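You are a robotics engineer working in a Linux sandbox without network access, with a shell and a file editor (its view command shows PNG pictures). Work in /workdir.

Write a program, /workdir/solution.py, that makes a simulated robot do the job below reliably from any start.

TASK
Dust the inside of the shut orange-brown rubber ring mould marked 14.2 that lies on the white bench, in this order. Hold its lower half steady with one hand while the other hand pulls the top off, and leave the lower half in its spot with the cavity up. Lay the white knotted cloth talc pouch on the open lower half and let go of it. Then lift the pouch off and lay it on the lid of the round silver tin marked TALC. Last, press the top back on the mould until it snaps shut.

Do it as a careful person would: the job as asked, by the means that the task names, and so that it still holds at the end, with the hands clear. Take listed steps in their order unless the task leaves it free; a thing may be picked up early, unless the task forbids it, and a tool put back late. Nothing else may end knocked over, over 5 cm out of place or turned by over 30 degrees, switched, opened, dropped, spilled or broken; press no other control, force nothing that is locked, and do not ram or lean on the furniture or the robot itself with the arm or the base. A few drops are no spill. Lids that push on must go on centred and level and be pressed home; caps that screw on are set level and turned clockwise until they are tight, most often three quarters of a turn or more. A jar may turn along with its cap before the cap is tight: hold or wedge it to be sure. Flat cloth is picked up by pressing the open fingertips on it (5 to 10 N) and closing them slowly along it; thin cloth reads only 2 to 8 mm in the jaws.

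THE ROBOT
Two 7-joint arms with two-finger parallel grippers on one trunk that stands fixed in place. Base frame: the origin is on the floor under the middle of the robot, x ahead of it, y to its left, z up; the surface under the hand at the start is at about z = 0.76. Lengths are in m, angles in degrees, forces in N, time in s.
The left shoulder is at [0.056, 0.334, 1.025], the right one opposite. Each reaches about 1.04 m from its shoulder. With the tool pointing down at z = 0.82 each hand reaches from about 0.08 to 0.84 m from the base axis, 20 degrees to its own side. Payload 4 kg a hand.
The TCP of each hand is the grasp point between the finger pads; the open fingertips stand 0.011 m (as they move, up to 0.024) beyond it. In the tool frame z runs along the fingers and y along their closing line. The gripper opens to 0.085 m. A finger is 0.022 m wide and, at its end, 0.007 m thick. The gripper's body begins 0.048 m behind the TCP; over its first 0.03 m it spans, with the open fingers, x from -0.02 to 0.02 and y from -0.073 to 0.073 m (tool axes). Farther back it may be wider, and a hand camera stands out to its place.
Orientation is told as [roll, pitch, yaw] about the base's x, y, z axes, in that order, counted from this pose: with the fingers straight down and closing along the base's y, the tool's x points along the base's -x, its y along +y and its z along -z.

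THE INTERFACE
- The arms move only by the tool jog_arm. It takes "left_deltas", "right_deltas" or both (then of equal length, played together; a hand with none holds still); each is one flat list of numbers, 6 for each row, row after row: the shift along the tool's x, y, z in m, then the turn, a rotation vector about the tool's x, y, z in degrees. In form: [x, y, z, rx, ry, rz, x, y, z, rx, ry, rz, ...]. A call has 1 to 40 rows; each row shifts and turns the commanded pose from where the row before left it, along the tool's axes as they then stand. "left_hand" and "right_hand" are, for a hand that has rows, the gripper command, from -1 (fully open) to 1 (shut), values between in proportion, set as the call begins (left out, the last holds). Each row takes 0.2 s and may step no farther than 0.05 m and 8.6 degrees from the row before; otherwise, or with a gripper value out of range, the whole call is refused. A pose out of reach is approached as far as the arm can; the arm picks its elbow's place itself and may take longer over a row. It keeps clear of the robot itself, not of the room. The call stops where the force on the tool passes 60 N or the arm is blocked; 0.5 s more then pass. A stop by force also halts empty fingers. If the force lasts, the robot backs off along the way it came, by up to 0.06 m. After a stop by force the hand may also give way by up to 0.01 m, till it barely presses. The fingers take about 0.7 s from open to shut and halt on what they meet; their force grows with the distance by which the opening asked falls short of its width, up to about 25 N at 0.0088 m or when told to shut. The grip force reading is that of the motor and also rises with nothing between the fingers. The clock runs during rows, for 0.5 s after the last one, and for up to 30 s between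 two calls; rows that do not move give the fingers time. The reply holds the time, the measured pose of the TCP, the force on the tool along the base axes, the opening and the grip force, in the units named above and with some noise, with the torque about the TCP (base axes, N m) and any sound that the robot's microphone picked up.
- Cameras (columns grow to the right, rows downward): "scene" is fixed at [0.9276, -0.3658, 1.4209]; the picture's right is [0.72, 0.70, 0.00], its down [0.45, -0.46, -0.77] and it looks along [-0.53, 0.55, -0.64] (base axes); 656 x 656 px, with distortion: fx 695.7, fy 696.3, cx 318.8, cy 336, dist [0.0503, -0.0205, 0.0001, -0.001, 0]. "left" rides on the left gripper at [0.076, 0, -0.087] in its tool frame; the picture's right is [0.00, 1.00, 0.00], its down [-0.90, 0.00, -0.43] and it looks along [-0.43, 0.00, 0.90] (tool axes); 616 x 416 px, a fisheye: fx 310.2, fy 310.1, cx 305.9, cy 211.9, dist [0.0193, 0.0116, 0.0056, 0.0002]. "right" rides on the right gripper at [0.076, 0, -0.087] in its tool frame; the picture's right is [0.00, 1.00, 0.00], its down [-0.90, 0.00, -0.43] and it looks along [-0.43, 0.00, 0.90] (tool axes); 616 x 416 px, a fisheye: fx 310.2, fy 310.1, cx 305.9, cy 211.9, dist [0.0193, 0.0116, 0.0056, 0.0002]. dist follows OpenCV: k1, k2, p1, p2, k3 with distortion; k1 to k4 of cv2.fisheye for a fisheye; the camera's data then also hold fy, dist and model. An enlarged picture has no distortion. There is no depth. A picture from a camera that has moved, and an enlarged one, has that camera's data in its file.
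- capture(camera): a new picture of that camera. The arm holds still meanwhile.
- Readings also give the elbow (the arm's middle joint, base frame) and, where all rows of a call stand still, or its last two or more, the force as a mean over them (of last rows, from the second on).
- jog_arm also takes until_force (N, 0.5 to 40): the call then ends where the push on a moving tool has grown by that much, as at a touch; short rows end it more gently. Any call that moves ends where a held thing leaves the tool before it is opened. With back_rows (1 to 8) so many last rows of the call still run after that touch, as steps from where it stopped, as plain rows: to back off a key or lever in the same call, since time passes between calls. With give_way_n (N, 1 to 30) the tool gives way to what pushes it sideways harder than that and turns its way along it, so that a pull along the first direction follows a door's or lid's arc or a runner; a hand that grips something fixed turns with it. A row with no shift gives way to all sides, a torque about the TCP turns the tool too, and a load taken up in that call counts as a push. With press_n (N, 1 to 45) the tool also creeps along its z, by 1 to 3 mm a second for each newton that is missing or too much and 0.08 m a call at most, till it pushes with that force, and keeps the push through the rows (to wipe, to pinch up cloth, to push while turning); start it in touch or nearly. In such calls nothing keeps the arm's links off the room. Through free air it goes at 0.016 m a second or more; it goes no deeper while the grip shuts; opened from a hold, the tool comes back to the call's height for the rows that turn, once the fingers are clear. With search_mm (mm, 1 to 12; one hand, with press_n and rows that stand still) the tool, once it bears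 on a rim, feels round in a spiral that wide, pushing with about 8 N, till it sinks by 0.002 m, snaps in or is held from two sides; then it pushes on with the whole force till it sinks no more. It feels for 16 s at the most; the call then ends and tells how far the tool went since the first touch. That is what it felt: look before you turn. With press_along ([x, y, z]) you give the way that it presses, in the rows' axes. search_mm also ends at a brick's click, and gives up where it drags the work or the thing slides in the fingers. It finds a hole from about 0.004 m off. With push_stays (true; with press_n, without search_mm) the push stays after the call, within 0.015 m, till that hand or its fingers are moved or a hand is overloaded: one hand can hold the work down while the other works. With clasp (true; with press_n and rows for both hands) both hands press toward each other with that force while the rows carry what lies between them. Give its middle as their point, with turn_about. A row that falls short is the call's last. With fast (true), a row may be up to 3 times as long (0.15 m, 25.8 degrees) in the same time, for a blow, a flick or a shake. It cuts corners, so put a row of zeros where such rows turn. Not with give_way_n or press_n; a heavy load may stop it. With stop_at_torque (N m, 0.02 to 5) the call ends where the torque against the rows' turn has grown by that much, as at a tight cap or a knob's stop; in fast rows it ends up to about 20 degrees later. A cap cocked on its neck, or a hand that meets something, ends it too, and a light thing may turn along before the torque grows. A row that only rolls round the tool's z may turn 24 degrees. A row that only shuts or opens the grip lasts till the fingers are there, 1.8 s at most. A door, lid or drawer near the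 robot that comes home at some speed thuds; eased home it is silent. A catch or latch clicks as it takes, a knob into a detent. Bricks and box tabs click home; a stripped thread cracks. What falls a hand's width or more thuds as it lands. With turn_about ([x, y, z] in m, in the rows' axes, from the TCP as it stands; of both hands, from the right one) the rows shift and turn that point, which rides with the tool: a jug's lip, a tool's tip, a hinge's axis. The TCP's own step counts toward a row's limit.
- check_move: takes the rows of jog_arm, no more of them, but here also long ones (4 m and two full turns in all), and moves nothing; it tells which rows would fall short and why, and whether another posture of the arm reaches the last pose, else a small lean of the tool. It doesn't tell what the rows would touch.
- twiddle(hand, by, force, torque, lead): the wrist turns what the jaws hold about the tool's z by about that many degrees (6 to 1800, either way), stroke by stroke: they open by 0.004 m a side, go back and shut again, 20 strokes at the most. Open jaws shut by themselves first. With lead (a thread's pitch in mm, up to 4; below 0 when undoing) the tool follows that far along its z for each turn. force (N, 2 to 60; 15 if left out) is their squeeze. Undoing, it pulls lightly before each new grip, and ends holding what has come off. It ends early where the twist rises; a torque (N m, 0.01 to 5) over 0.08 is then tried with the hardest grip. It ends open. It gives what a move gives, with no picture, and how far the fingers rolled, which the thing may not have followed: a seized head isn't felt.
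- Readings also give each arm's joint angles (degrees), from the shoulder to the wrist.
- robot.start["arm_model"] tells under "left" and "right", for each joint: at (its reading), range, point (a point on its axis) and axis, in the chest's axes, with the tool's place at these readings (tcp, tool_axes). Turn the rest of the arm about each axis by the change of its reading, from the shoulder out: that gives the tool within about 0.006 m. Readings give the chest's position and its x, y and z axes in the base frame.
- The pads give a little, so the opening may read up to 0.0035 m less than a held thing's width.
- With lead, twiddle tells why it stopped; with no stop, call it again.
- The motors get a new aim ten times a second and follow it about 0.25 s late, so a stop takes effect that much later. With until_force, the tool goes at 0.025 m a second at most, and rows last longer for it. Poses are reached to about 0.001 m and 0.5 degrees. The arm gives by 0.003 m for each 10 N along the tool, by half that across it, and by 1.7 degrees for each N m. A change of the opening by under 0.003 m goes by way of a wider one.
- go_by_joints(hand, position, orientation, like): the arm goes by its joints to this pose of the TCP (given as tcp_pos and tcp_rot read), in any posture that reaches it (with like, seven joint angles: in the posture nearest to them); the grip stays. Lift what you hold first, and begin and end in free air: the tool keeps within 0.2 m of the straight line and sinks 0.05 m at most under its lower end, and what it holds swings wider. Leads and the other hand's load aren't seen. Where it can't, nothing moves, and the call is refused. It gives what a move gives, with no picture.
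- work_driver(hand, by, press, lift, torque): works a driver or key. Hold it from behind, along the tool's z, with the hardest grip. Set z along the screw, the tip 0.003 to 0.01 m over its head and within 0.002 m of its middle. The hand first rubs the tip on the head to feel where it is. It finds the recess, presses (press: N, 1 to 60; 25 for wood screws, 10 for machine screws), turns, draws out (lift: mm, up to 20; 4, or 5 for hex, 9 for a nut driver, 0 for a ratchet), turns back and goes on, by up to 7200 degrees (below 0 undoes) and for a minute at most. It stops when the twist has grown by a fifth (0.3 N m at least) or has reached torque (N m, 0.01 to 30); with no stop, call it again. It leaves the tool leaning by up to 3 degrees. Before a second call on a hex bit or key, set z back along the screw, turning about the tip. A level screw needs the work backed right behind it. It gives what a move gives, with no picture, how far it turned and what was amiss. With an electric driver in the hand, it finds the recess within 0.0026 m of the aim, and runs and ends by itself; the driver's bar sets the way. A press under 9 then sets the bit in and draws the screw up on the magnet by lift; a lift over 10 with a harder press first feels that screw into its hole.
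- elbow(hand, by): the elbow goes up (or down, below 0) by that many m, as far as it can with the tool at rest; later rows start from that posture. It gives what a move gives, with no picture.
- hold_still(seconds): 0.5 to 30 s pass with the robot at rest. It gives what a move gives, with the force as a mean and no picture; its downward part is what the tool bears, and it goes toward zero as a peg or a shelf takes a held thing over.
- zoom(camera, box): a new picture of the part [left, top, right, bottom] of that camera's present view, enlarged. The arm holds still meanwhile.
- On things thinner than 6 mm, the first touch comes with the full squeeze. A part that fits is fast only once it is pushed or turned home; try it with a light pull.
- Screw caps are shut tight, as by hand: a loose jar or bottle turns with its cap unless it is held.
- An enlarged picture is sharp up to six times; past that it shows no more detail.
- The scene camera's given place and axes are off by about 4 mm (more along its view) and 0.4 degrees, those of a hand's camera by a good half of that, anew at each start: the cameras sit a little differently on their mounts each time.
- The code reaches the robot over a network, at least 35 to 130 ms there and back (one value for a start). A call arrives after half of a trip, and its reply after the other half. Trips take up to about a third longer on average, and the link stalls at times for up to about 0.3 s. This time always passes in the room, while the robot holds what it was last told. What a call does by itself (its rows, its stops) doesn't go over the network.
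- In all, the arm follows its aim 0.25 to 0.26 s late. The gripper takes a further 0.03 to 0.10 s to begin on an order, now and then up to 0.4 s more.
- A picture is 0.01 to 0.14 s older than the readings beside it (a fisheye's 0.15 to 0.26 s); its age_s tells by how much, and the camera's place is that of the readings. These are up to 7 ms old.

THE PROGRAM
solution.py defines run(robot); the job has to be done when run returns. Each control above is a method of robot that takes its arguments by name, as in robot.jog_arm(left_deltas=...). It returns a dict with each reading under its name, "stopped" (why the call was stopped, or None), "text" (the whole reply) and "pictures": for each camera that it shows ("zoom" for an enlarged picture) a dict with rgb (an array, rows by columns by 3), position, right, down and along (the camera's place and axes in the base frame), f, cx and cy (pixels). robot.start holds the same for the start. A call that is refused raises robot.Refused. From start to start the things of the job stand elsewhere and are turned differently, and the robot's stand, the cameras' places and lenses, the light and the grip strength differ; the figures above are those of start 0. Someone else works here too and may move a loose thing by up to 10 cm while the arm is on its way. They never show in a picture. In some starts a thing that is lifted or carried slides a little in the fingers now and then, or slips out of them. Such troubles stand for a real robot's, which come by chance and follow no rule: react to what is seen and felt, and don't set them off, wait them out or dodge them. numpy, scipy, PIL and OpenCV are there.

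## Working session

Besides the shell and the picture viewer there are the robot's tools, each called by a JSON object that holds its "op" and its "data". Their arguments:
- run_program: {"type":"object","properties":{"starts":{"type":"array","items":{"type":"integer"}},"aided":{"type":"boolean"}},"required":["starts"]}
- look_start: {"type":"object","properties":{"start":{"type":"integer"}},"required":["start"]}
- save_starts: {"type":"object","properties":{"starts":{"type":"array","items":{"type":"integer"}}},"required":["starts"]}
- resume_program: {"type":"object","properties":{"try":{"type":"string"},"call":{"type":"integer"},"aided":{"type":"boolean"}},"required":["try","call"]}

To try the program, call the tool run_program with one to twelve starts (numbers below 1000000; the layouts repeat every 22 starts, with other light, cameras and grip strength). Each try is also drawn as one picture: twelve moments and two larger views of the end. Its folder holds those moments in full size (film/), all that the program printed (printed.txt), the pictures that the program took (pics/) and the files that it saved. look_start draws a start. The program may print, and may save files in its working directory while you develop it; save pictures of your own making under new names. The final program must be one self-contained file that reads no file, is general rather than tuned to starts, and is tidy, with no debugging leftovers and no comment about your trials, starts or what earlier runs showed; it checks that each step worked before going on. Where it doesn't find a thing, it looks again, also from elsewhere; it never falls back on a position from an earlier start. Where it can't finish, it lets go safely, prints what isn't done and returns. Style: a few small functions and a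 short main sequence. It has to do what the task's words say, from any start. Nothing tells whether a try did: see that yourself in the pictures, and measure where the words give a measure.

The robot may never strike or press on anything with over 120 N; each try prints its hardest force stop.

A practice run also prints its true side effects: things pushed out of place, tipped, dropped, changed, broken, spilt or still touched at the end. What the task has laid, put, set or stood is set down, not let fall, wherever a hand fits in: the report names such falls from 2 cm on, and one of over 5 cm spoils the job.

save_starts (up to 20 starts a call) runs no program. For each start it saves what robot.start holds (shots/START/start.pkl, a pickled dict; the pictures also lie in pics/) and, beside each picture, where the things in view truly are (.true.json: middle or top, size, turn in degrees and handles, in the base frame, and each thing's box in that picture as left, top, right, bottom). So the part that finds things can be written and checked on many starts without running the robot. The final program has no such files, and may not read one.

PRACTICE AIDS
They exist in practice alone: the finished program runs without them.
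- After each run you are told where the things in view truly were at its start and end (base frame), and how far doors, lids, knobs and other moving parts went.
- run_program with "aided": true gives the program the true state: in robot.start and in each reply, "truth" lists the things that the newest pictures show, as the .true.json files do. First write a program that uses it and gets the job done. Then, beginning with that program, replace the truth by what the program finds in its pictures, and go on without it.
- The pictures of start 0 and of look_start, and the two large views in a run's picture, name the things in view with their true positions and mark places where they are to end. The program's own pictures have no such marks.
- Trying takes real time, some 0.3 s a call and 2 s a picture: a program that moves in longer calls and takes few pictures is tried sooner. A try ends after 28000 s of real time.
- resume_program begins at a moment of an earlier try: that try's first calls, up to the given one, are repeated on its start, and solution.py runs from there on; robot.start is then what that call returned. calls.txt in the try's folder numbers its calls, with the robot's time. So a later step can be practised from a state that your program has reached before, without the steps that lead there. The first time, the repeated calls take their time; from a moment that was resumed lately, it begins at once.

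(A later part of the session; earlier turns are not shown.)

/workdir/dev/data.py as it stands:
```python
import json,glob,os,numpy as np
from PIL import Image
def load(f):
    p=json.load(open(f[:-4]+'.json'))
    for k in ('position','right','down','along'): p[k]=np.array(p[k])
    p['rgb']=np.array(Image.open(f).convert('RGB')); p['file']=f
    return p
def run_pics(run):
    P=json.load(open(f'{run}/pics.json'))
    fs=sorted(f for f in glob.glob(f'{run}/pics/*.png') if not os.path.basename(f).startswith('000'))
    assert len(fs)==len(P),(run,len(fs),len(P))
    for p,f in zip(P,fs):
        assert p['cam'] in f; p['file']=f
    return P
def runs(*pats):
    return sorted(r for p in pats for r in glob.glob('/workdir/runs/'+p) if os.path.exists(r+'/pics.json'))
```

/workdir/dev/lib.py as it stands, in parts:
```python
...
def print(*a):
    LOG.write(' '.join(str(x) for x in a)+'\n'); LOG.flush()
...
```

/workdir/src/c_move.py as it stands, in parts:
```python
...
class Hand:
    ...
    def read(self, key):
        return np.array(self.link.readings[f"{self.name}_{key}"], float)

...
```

View /workdir/view/steps.png

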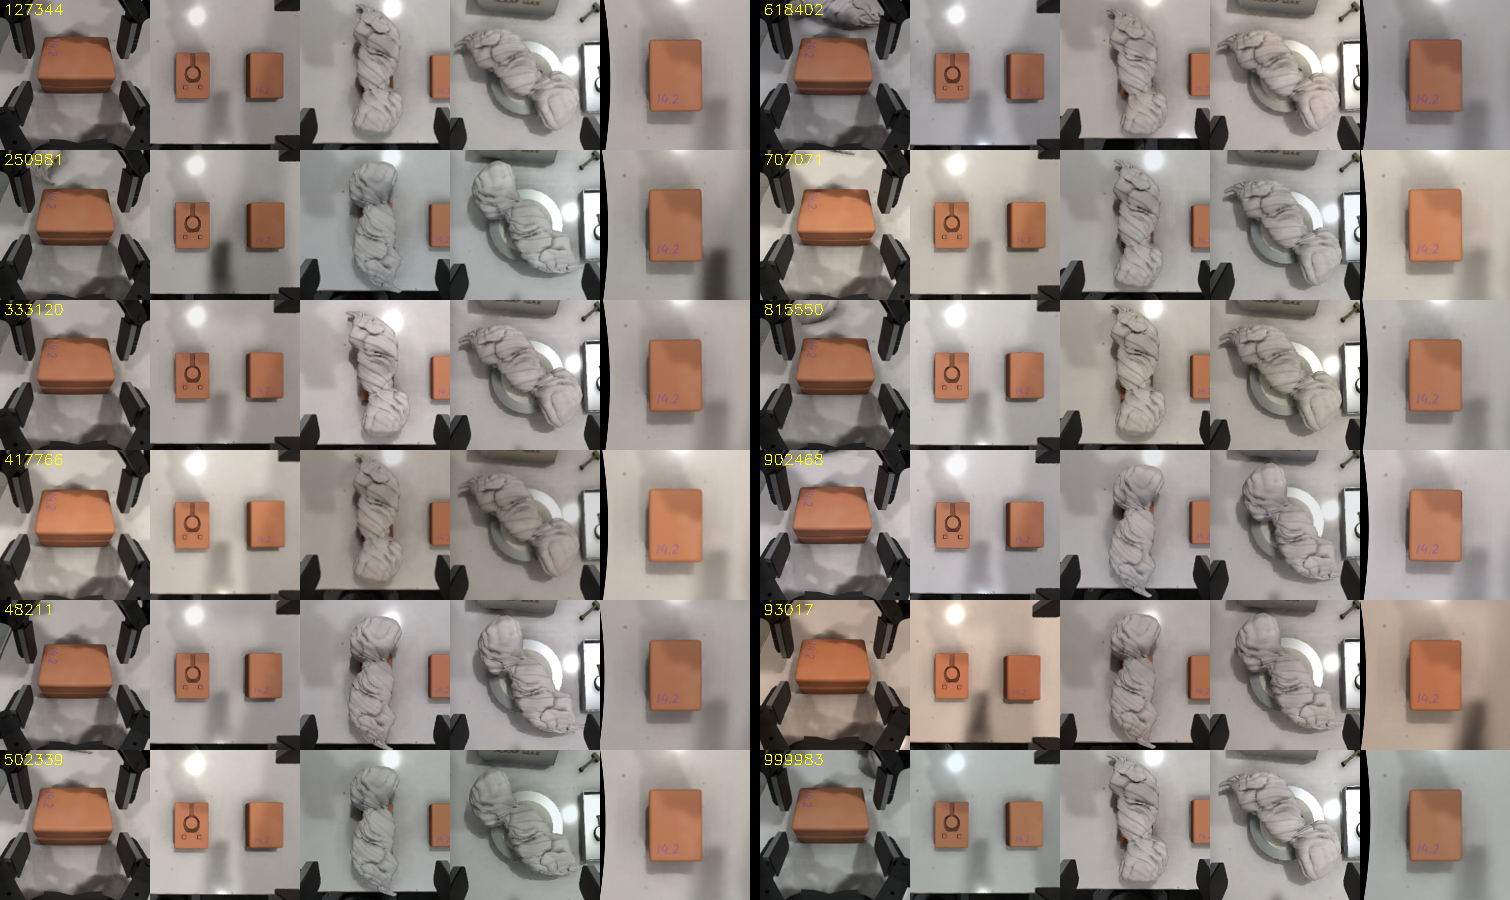

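{"op": "run_program", "data": {"starts": [5500,5502,5507,5520,5521]}}

```text
start 5500: the program ran to its end; ended at 248 s after 174 calls; force stops 0; side effects: none; picture: runs/056_start5500/film.png
truly, at the start (base frame, m): ring mould middle [0.52, -0.05, 0.77], turned -90.0 degrees; talc pouch middle [0.505, 0.22, 0.778]; talc tin lid middle [0.745, 0.15, 0.778], turned -90.0 degrees; mould top middle [0.52, -0.05, 0.786], turned -90.0 degrees; emergency stop middle [0.705, 0.413, 1.057], slid to 0.0 (shut 0.0, open 0.007); power switch middle [0.695, 0.422, 0.964], turned to 90.0 degrees (shut 0.0, open 90.0); heat key middle [0.747, 0.459, 0.989], slid to -0.0 (shut 0.0, open 0.002); zero key middle [0.743, 0.463, 0.963], slid to -0.0 (shut 0.0, open 0.002); fan key middle [0.767, 0.481, 0.989], slid to -0.0 (shut 0.0, open 0.002); time minus key middle [0.762, 0.485, 0.963], slid to -0.0 (shut 0.0, open 0.002); talc tin middle [0.745, 0.15, 0.771], turned -90.0 degrees; back key middle [0.786, 0.503, 0.989], slid to -0.0 (shut 0.0, open 0.002); time plus key middle [0.782, 0.507, 0.963], slid to -0.0 (shut 0.0, open 0.002); third program key middle [0.778, 0.511, 0.936], slid to -0.0 (shut 0.0, open 0.002); wax ring middle [0.741, -0.01, 0.767], turned -104.0 degrees; steel ring tray middle [0.75, -0.02, 0.768], turned -88.0 degrees
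truly, at the end (base frame, m): ring mould middle [0.519, -0.049, 0.77], turned -90.0 degrees; talc pouch middle [0.745, 0.153, 0.801]; talc tin lid middle [0.745, 0.15, 0.778], turned -90.0 degrees; mould top middle [0.519, -0.049, 0.786], turned -90.0 degrees; wax ring middle [0.741, -0.01, 0.767], turned -104.0 degrees; steel ring tray middle [0.75, -0.02, 0.768], turned -88.0 degrees; wax ring middle [0.746, 0.031, 0.767], turned -82.0 degrees; bench scale tare button middle [0.734, -0.275, 0.779], slid to -0.0 (shut 0.0, open 0.002); talc tin middle [0.745, 0.15, 0.771], turned -90.0 degrees; bench scale middle [0.82, -0.22, 0.769], turned -90.0 degrees; rubber stamp middle [0.74, -0.39, 0.796], turned -84.0 degrees; wax offcut middle [0.852, 0.047, 0.764], turned -50.0 degrees; top unit drawer middle [0.677, -0.37, 0.612], slid to -0.0 (shut 0.0, open 0.37); ring size mandrel middle [0.92, -0.03, 0.837], turned -90.0 degrees
truly, parts that move: emergency stop slides from 0 (shut) to 7 (open) mm: 0 at the start, 0 to 0 on the way, 0 at the end; power switch turns from 0 (shut) to 90 (open) degrees: 90 at the start, 90 to 90 on the way, 90 at the end; heat key slides from 0 (shut) to 2 (open) mm: -0 at the start, -0 to -0 on the way, -0 at the end; zero key slides from 0 (shut) to 2 (open) mm: -0 at the start, -0 to -0 on the way, -0 at the end; fan key slides from 0 (shut) to 2 (open) mm: -0 at the start, -0 to -0 on the way, -0 at the end; time minus key slides from 0 (shut) to 2 (open) mm: -0 at the start, -0 to -0 on the way, -0 at the end; back key slides from 0 (shut) to 2 (open) mm: -0 at the start, -0 to -0 on the way, -0 at the end; time plus key slides from 0 (shut) to 2 (open) mm: -0 at the start, -0 to -0 on the way, -0 at the end
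open_mould: what the left hand held slipped out
Done.

start 5502: the program ran to its end; ended at 225 s after 152 calls; force stops 0; side effects: none; picture: runs/056_start5502/film.png
truly, at the start (base frame, m): ring mould middle [0.52, -0.05, 0.77], turned -90.0 degrees; talc pouch middle [0.566, 0.254, 0.778]; talc tin lid middle [0.745, 0.15, 0.778], turned -90.0 degrees; mould top middle [0.52, -0.05, 0.786], turned -90.0 degrees; power switch middle [0.695, 0.422, 0.964], turned to 90.0 degrees (shut 0.0, open 90.0); wax ring middle [0.741, -0.01, 0.767], turned -104.0 degrees; steel ring tray middle [0.75, -0.02, 0.768], turned -88.0 degrees; wax ring middle [0.746, 0.031, 0.767], turned -82.0 degrees; bench scale tare button middle [0.734, -0.275, 0.779], slid to -0.0 (shut 0.0, open 0.002); bench scale middle [0.82, -0.22, 0.769], turned -90.0 degrees; talc tin middle [0.745, 0.15, 0.771], turned -90.0 degrees; stop key middle [0.806, 0.525, 0.989], slid to -0.0 (shut 0.0, open 0.002); rubber stamp middle [0.74, -0.39, 0.796], turned -84.0 degrees; wax offcut middle [0.852, 0.047, 0.764], turned -50.0 degrees
truly, at the end (base frame, m): ring mould middle [0.52, -0.05, 0.77], turned -90.0 degrees; talc pouch middle [0.747, 0.16, 0.801]; talc tin lid middle [0.745, 0.15, 0.778], turned -90.0 degrees; mould top middle [0.52, -0.05, 0.786], turned -90.0 degrees; wax ring middle [0.741, -0.01, 0.767], turned -104.0 degrees; steel ring tray middle [0.75, -0.02, 0.768], turned -88.0 degrees; wax ring middle [0.746, 0.031, 0.767], turned -82.0 degrees; bench scale tare button middle [0.734, -0.275, 0.779], slid to -0.0 (shut 0.0, open 0.002); talc tin middle [0.745, 0.15, 0.771], turned -90.0 degrees; bench scale middle [0.82, -0.22, 0.769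], turned -90.0 degrees; rubber stamp middle [0.74, -0.39, 0.796], turned -84.0 degrees; wax offcut middle [0.852, 0.047, 0.764], turned -50.0 degrees; ring size mandrel middle [0.92, -0.03, 0.837], turned -90.0 degrees; wax offcut middle [0.881, 0.179, 0.767], turned -80.0 degrees
truly, parts that move: power switch turns from 0 (shut) to 90 (open) degrees: 90 at the start, 90 to 90 on the way, 90 at the end; bench scale tare button slides from 0 (shut) to 2 (open) mm: -0 at the start, -0 to -0 on the way, -0 at the end; stop key slides from 0 (shut) to 2 (open) mm: -0 at the start, -0 to -0 on the way, -0 at the end; top unit drawer slides from 0 (shut) to 370 (open) mm: -0 at the start, -0 to -0 on the way, -0 at the end; second unit drawer slides from 0 (shut) to 370 (open) mm: 0 at the start, 0 to 0 on the way, 0 at the end
Done.

start 5507: the program ran to its end; ended at 227 s after 151 calls; force stops 0; side effects: none; picture: runs/056_start5507/film.png
truly, at the start (base frame, m): ring mould middle [0.57, -0.1, 0.77], turned -90.0 degrees; talc pouch middle [0.579, 0.258, 0.778]; talc tin lid middle [0.795, 0.1, 0.778], turned -90.0 degrees; power switch middle [0.745, 0.372, 0.964], turned to 90.0 degrees (shut 0.0, open 90.0); mould top middle [0.57, -0.1, 0.786], turned -90.0 degrees; temp plus key middle [0.872, 0.501, 0.963], slid to -0.0 (shut 0.0, open 0.002); talc tin middle [0.795, 0.1, 0.771], turned -90.0 degrees; wax ring middle [0.791, -0.06, 0.767], turned -104.0 degrees; bench scale tare button middle [0.784, -0.325, 0.779], slid to -0.0 (shut 0.0, open 0.002); steel ring tray middle [0.8, -0.07, 0.768], turned -88.0 degrees; wax ring middle [0.796, -0.019, 0.767], turned -82.0 degrees; bench scale middle [0.87, -0.27, 0.769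], turned -90.0 degrees
truly, at the end (base frame, m): ring mould middle [0.571, -0.1, 0.77], turned -90.0 degrees; talc pouch middle [0.792, 0.096, 0.801]; talc tin lid middle [0.795, 0.1, 0.778], turned -90.0 degrees; mould top middle [0.571, -0.1, 0.786], turned -90.0 degrees; wax ring middle [0.791, -0.06, 0.767], turned -104.0 degrees; steel ring tray middle [0.8, -0.07, 0.768], turned -88.0 degrees; wax ring middle [0.796, -0.019, 0.767], turned -82.0 degrees; bench scale tare button middle [0.784, -0.325, 0.779], slid to -0.0 (shut 0.0, open 0.002); talc tin middle [0.795, 0.1, 0.771], turned -90.0 degrees; bench scale middle [0.87, -0.27, 0.769], turned -90.0 degrees; rubber stamp middle [0.79, -0.44, 0.796], turned -84.0 degrees; wax offcut middle [0.902, -0.003, 0.764], turned -50.0 degrees; ring size mandrel middle [0.97, -0.08, 0.837], turned -90.0 degrees; wax offcut middle [0.931, 0.129, 0.767], turned -80.0 degrees
truly, parts that move: power switch turns from 0 (shut) to 90 (open) degrees: 90 at the start, 90 to 90 on the way, 90 at the end; temp plus key slides from 0 (shut) to 2 (open) mm: -0 at the start, -0 to -0 on the way, -0 at the end; bench scale tare button slides from 0 (shut) to 2 (open) mm: -0 at the start, -0 to -0 on the way, -0 at the end
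Done.

start 5520: the program ran to its end; ended at 222 s after 147 calls; force stops 0; side effects: none; picture: runs/056_start5520/film.png
truly, at the start (base frame, m): ring mould middle [0.52, -0.1, 0.77], turned -90.0 degrees; talc pouch middle [0.519, 0.147, 0.778]; talc tin lid middle [0.745, 0.1, 0.778], turned -90.0 degrees; power switch middle [0.695, 0.372, 0.964], turned to 90.0 degrees (shut 0.0, open 90.0); emergency stop middle [0.705, 0.363, 1.057], slid to 0.0 (shut 0.0, open 0.007); heat key middle [0.747, 0.409, 0.989], slid to -0.0 (shut 0.0, open 0.002); fan key middle [0.767, 0.431, 0.989], slid to -0.0 (shut 0.0, open 0.002); time minus key middle [0.762, 0.435, 0.963], slid to -0.0 (shut 0.0, open 0.002); mould top middle [0.52, -0.1, 0.786], turned -90.0 degrees; back key middle [0.786, 0.453, 0.989], slid to -0.0 (shut 0.0, open 0.002); time plus key middle [0.782, 0.457, 0.963], slid to -0.0 (shut 0.0, open 0.002); third program key middle [0.778, 0.461, 0.936], slid to -0.0 (shut 0.0, open 0.002); stop key middle [0.806, 0.475, 0.989], slid to -0.0 (shut 0.0, open 0.002); temp minus key middle [0.802, 0.479, 0.963], slid to -0.0 (shut 0.0, open 0.002); second program key middle [0.798, 0.483, 0.936], slid to -0.0 (shut 0.0, open 0.002); talc tin middle [0.745, 0.1, 0.771], turned -90.0 degrees
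truly, at the end (base frame, m): ring mould middle [0.521, -0.099, 0.77], turned -90.0 degrees; talc pouch middle [0.742, 0.1, 0.801]; talc tin lid middle [0.745, 0.1, 0.778], turned -90.0 degrees; mould top middle [0.521, -0.099, 0.786], turned -89.0 degrees; wax ring middle [0.741, -0.06, 0.767], turned -104.0 degrees; power switch middle [0.695, 0.372, 0.964], turned to 90.0 degrees (shut 0.0, open 90.0); steel ring tray middle [0.75, -0.07, 0.768], turned -88.0 degrees; wax ring middle [0.746, -0.019, 0.767], turned -82.0 degrees; bench scale tare button middle [0.734, -0.325, 0.779], slid to -0.0 (shut 0.0, open 0.002); emergency stop middle [0.705, 0.363, 1.057], slid to 0.0 (shut 0.0, open 0.007); talc tin middle [0.745, 0.1, 0.771], turned -90.0 degrees; bench scale middle [0.82, -0.27, 0.769], turned -90.0 degrees; rubber stamp middle [0.74, -0.44, 0.796], turned -84.0 degrees; wax offcut middle [0.852, -0.003, 0.764], turned -50.0 degrees; ring size mandrel middle [0.92, -0.08, 0.837], turned -90.0 degrees; wax offcut middle [0.881, 0.129, 0.767], turned -80.0 degrees
truly, parts that move: power switch turns from 0 (shut) to 90 (open) degrees: 90 at the start, 90 to 90 on the way, 90 at the end; emergency stop slides from 0 (shut) to 7 (open) mm: 0 at the start, 0 to 0 on the way, 0 at the end; heat key slides from 0 (shut) to 2 (open) mm: -0 at the start, -0 to -0 on the way, -0 at the end; fan key slides from 0 (shut) to 2 (open) mm: -0 at the start, -0 to -0 on the way, -0 at the end; time minus key slides from 0 (shut) to 2 (open) mm: -0 at the start, -0 to -0 on the way, -0 at the end; back key slides from 0 (shut) to 2 (open) mm: -0 at the start, -0 to -0 on the way, -0 at the end; time plus key slides from 0 (shut) to 2 (open) mm: -0 at the start, -0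 to -0 on the way, -0 at the end; third program key slides from 0 (shut) to 2 (open) mm: -0 at the start, -0 to -0 on the way, -0 at the end
Done.

start 5521: the program ran to its end; ended at 221 s after 153 calls; force stops 0; side effects: none; picture: runs/056_start5521/film.png
truly, at the start (base frame, m): ring mould middle [0.52, -0.05, 0.77], turned -90.0 degrees; talc pouch middle [0.489, 0.157, 0.778]; talc tin lid middle [0.745, 0.15, 0.778], turned -90.0 degrees; mould top middle [0.52, -0.05, 0.786], turned -90.0 degrees; emergency stop middle [0.705, 0.413, 1.057], slid to 0.0 (shut 0.0, open 0.007); power switch middle [0.695, 0.422, 0.964], turned to 90.0 degrees (shut 0.0, open 90.0); talc tin middle [0.745, 0.15, 0.771], turned -90.0 degrees; wax ring middle [0.741, -0.01, 0.767], turned -104.0 degrees; steel ring tray middle [0.75, -0.02, 0.768], turned -88.0 degrees; wax ring middle [0.746, 0.031, 0.767], turned -82.0 degrees; bench scale tare button middle [0.734, -0.275, 0.779], slid to -0.0 (shut 0.0, open 0.002)
truly, at the end (base frame, m): ring mould middle [0.521, -0.05, 0.77], turned -90.0 degrees; talc pouch middle [0.745, 0.148, 0.801]; talc tin lid middle [0.745, 0.15, 0.778], turned -90.0 degrees; mould top middle [0.521, -0.05, 0.786], turned -90.0 degrees; wax ring middle [0.741, -0.01, 0.767], turned -104.0 degrees; steel ring tray middle [0.75, -0.02, 0.768], turned -88.0 degrees; wax ring middle [0.746, 0.031, 0.767], turned -82.0 degrees; bench scale tare button middle [0.734, -0.275, 0.779], slid to -0.0 (shut 0.0, open 0.002); talc tin middle [0.745, 0.15, 0.771], turned -90.0 degrees; bench scale middle [0.82, -0.22, 0.769], turned -90.0 degrees; rubber stamp middle [0.74, -0.39, 0.796], turned -84.0 degrees; wax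 offcut middle [0.852, 0.047, 0.764], turned -50.0 degrees; ring size mandrel middle [0.92, -0.03, 0.837], turned -90.0 degrees; wax offcut middle [0.881, 0.179, 0.767], turned -80.0 degrees
truly, parts that move: emergency stop slides from 0 (shut) to 7 (open) mm: 0 at the start, 0 to 0 on the way, 0 at the end; power switch turns from 0 (shut) to 90 (open) degrees: 90 at the start, 90 to 90 on the way, 90 at the end; bench scale tare button slides from 0 (shut) to 2 (open) mm: -0 at the start, -0 to -0 on the way, -0 at the end; top unit drawer slides from 0 (shut) to 370 (open) mm: -0 at the start, -0 to -0 on the way, -0 at the end
Done.
```

```bash
cd /workdir && for r in runs/05[456]_*; do python3 - $r <<'E'
import sys,glob,itertools
r=sys.argv[1]
s=[f.split('_')[-1][0].upper() for f in sorted(glob.glob(r+'/pics/*.png')) if '/000_' not in f]
print(r[9:],' '.join(f'{k}{len(list(g))}' for k,g in itertools.groupby(s)),'|',open(r+'/printed.txt').read().replace('\n',' ')[:70])
E
done
```

```text
start2027 R8 L17 R4 | Done. 
start2033 R8 L20 R3 | Done. 
start2034 R7 L17 R3 | Done. 
start2035 R8 L17 R3 | Done. 
start2036 R8 L17 R3 | Done. 
start2037 R7 L17 R3 | Done. 
start2038 R9 L20 R3 | open_mould: what the left hand held slipped out Done. 
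start2039 R8 L17 R3 | Done. 
start2040 R8 L17 R3 | Done. 
start2041 R11 L17 R3 | open_mould: what the left hand held slipped out Done. 
start2042 R8 L17 R3 | Done. 
start2043 R8 L17 R3 | Done. 
start127344 R7 L20 R3 | Done. 
start250981 R8 L17 R3 | Done. 
start333120 R8 L17 R3 | Done. 
start417766 R7 L20 R4 | Done. 
start48211 R8 L20 R3 | Done. 
start502339 R7 L17 R3 | Done. 
start618402 R7 L17 R3 | Done. 
start707071 R7 L17 R4 | shut_mould: what the right hand held slipped out Done. 
start815550 R7 L17 R3 | Done. 
start902468 R7 L17 R3 | Done. 
start93017 R8 L20 R3 | Done. 
start999983 R8 L17 R3 | Done. 
start5500 R12 L17 R3 | open_mould: what the left hand held slipped out Done. 
start5502 R8 L17 R3 | Done. 
start5507 R8 L17 R3 | Done. 
start5520 R7 L17 R3 | Done. 
start5521 R8 L17 R3 | Done. 
```

```bash
cd /workdir && python3 dev/steps.py '056*'; for r in 054_start2027 055_start417766; do echo $r; tail -32 runs/$r/calls.txt | awk '{printf "%s:%s ", $1,$4}'; echo; done; cmp solution.py dev/final_v5.py && echo same; python3 -m pyflakes solution.py; grep -n -E "open\(|dbg|truth" solution.py; tail -45 solution.py
```

```text
054_start2027
133:jog_arm 134:hold_still 135:capture 136:jog_arm 137:jog_arm 138:jog_arm 139:jog_arm 140:jog_arm 141:jog_arm 142:jog_arm 143:jog_arm 144:hold_still 145:capture 146:jog_arm 147:jog_arm 148:jog_arm 149:jog_arm 150:jog_arm 151:jog_arm 152:jog_arm 153:hold_still 154:capture 155:jog_arm 156:jog_arm 157:jog_arm 158:jog_arm 159:jog_arm 160:jog_arm 161:jog_arm 162:jog_arm 163:hold_still 164:capture 
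055_start417766
137:jog_arm 138:jog_arm 139:jog_arm 140:jog_arm 141:jog_arm 142:jog_arm 143:hold_still 144:capture 145:jog_arm 146:jog_arm 147:jog_arm 148:jog_arm 149:jog_arm 150:jog_arm 151:jog_arm 152:jog_arm 153:hold_still 154:capture 155:jog_arm 156:jog_arm 157:jog_arm 158:jog_arm 159:jog_arm 160:jog_arm 161:jog_arm 162:jog_arm 163:jog_arm 164:jog_arm 165:jog_arm 166:jog_arm 167:hold_still 168:capture 
same

def put_pouch_on_tin(job):
    uncover(job, locate_tin)
    lay_pouch_on(job, job.tin._replace(yaw=bearing(job.tin.xy - job.lower.xy)))


# ---------------------------------------------------------------- the job

def ready_arms(job):
    job.left.rest()
    job.right.rest()


def attempt(job, step, tries=15):
    """Does a step; after a mishap both hands let go and it begins afresh, but not after a second knock."""
    knocks = 0
    for _ in range(tries):
        try:
            step(job)
            return True
        except (Mishap, job.link.robot.Refused) as problem:
            print(f"{step.__name__}: {problem}")
            knocks += isinstance(problem, Knock)
        for hand in (job.left, job.right):
            with suppress(Mishap, job.link.robot.Refused):
                hand.let_go()
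                if np.abs(hand.read("joint angles")).max() > 170:  # wound up to a joint's end
                    hand.rest()
        if knocks > 1:
            break
    return False


def run(robot):
    job = Job(robot)
    steps = {"ready the arms": ready_arms,
             "pull the top off": open_mould,
             "lay the pouch on the lower half": dust_mould,
             "lay the pouch on the tin": put_pouch_on_tin,
             "press the top back on": shut_mould}
    for done, step in enumerate(steps.values()):
        if not attempt(job, step):
            print("Not done:", "; ".join(list(steps)[done:]))
            return
    print("Done.")
python3.13: No module named pyflakes
```

View /workdir/view/steps.png

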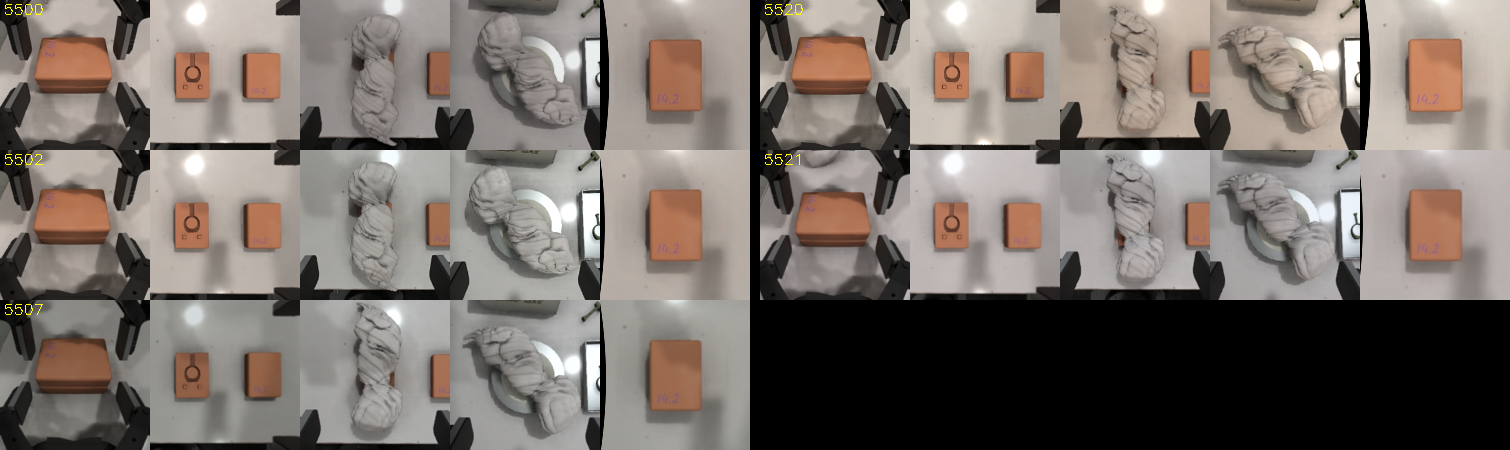

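```bash
cd /workdir && cmp solution.py dev/final_v5.py && echo same && wc -l solution.py && python3 -m py_compile solution.py && echo compiles && grep -nE "open\(|pickle|truth|imwrite|\.save\(|np\.load" solution.py; ls -dt tries/* 2>/dev/null | head -32; ls
```

```text
same
812 solution.py
compiles
__pycache__
dev
pics
runs
shots
solution.py
src
start0
view
```

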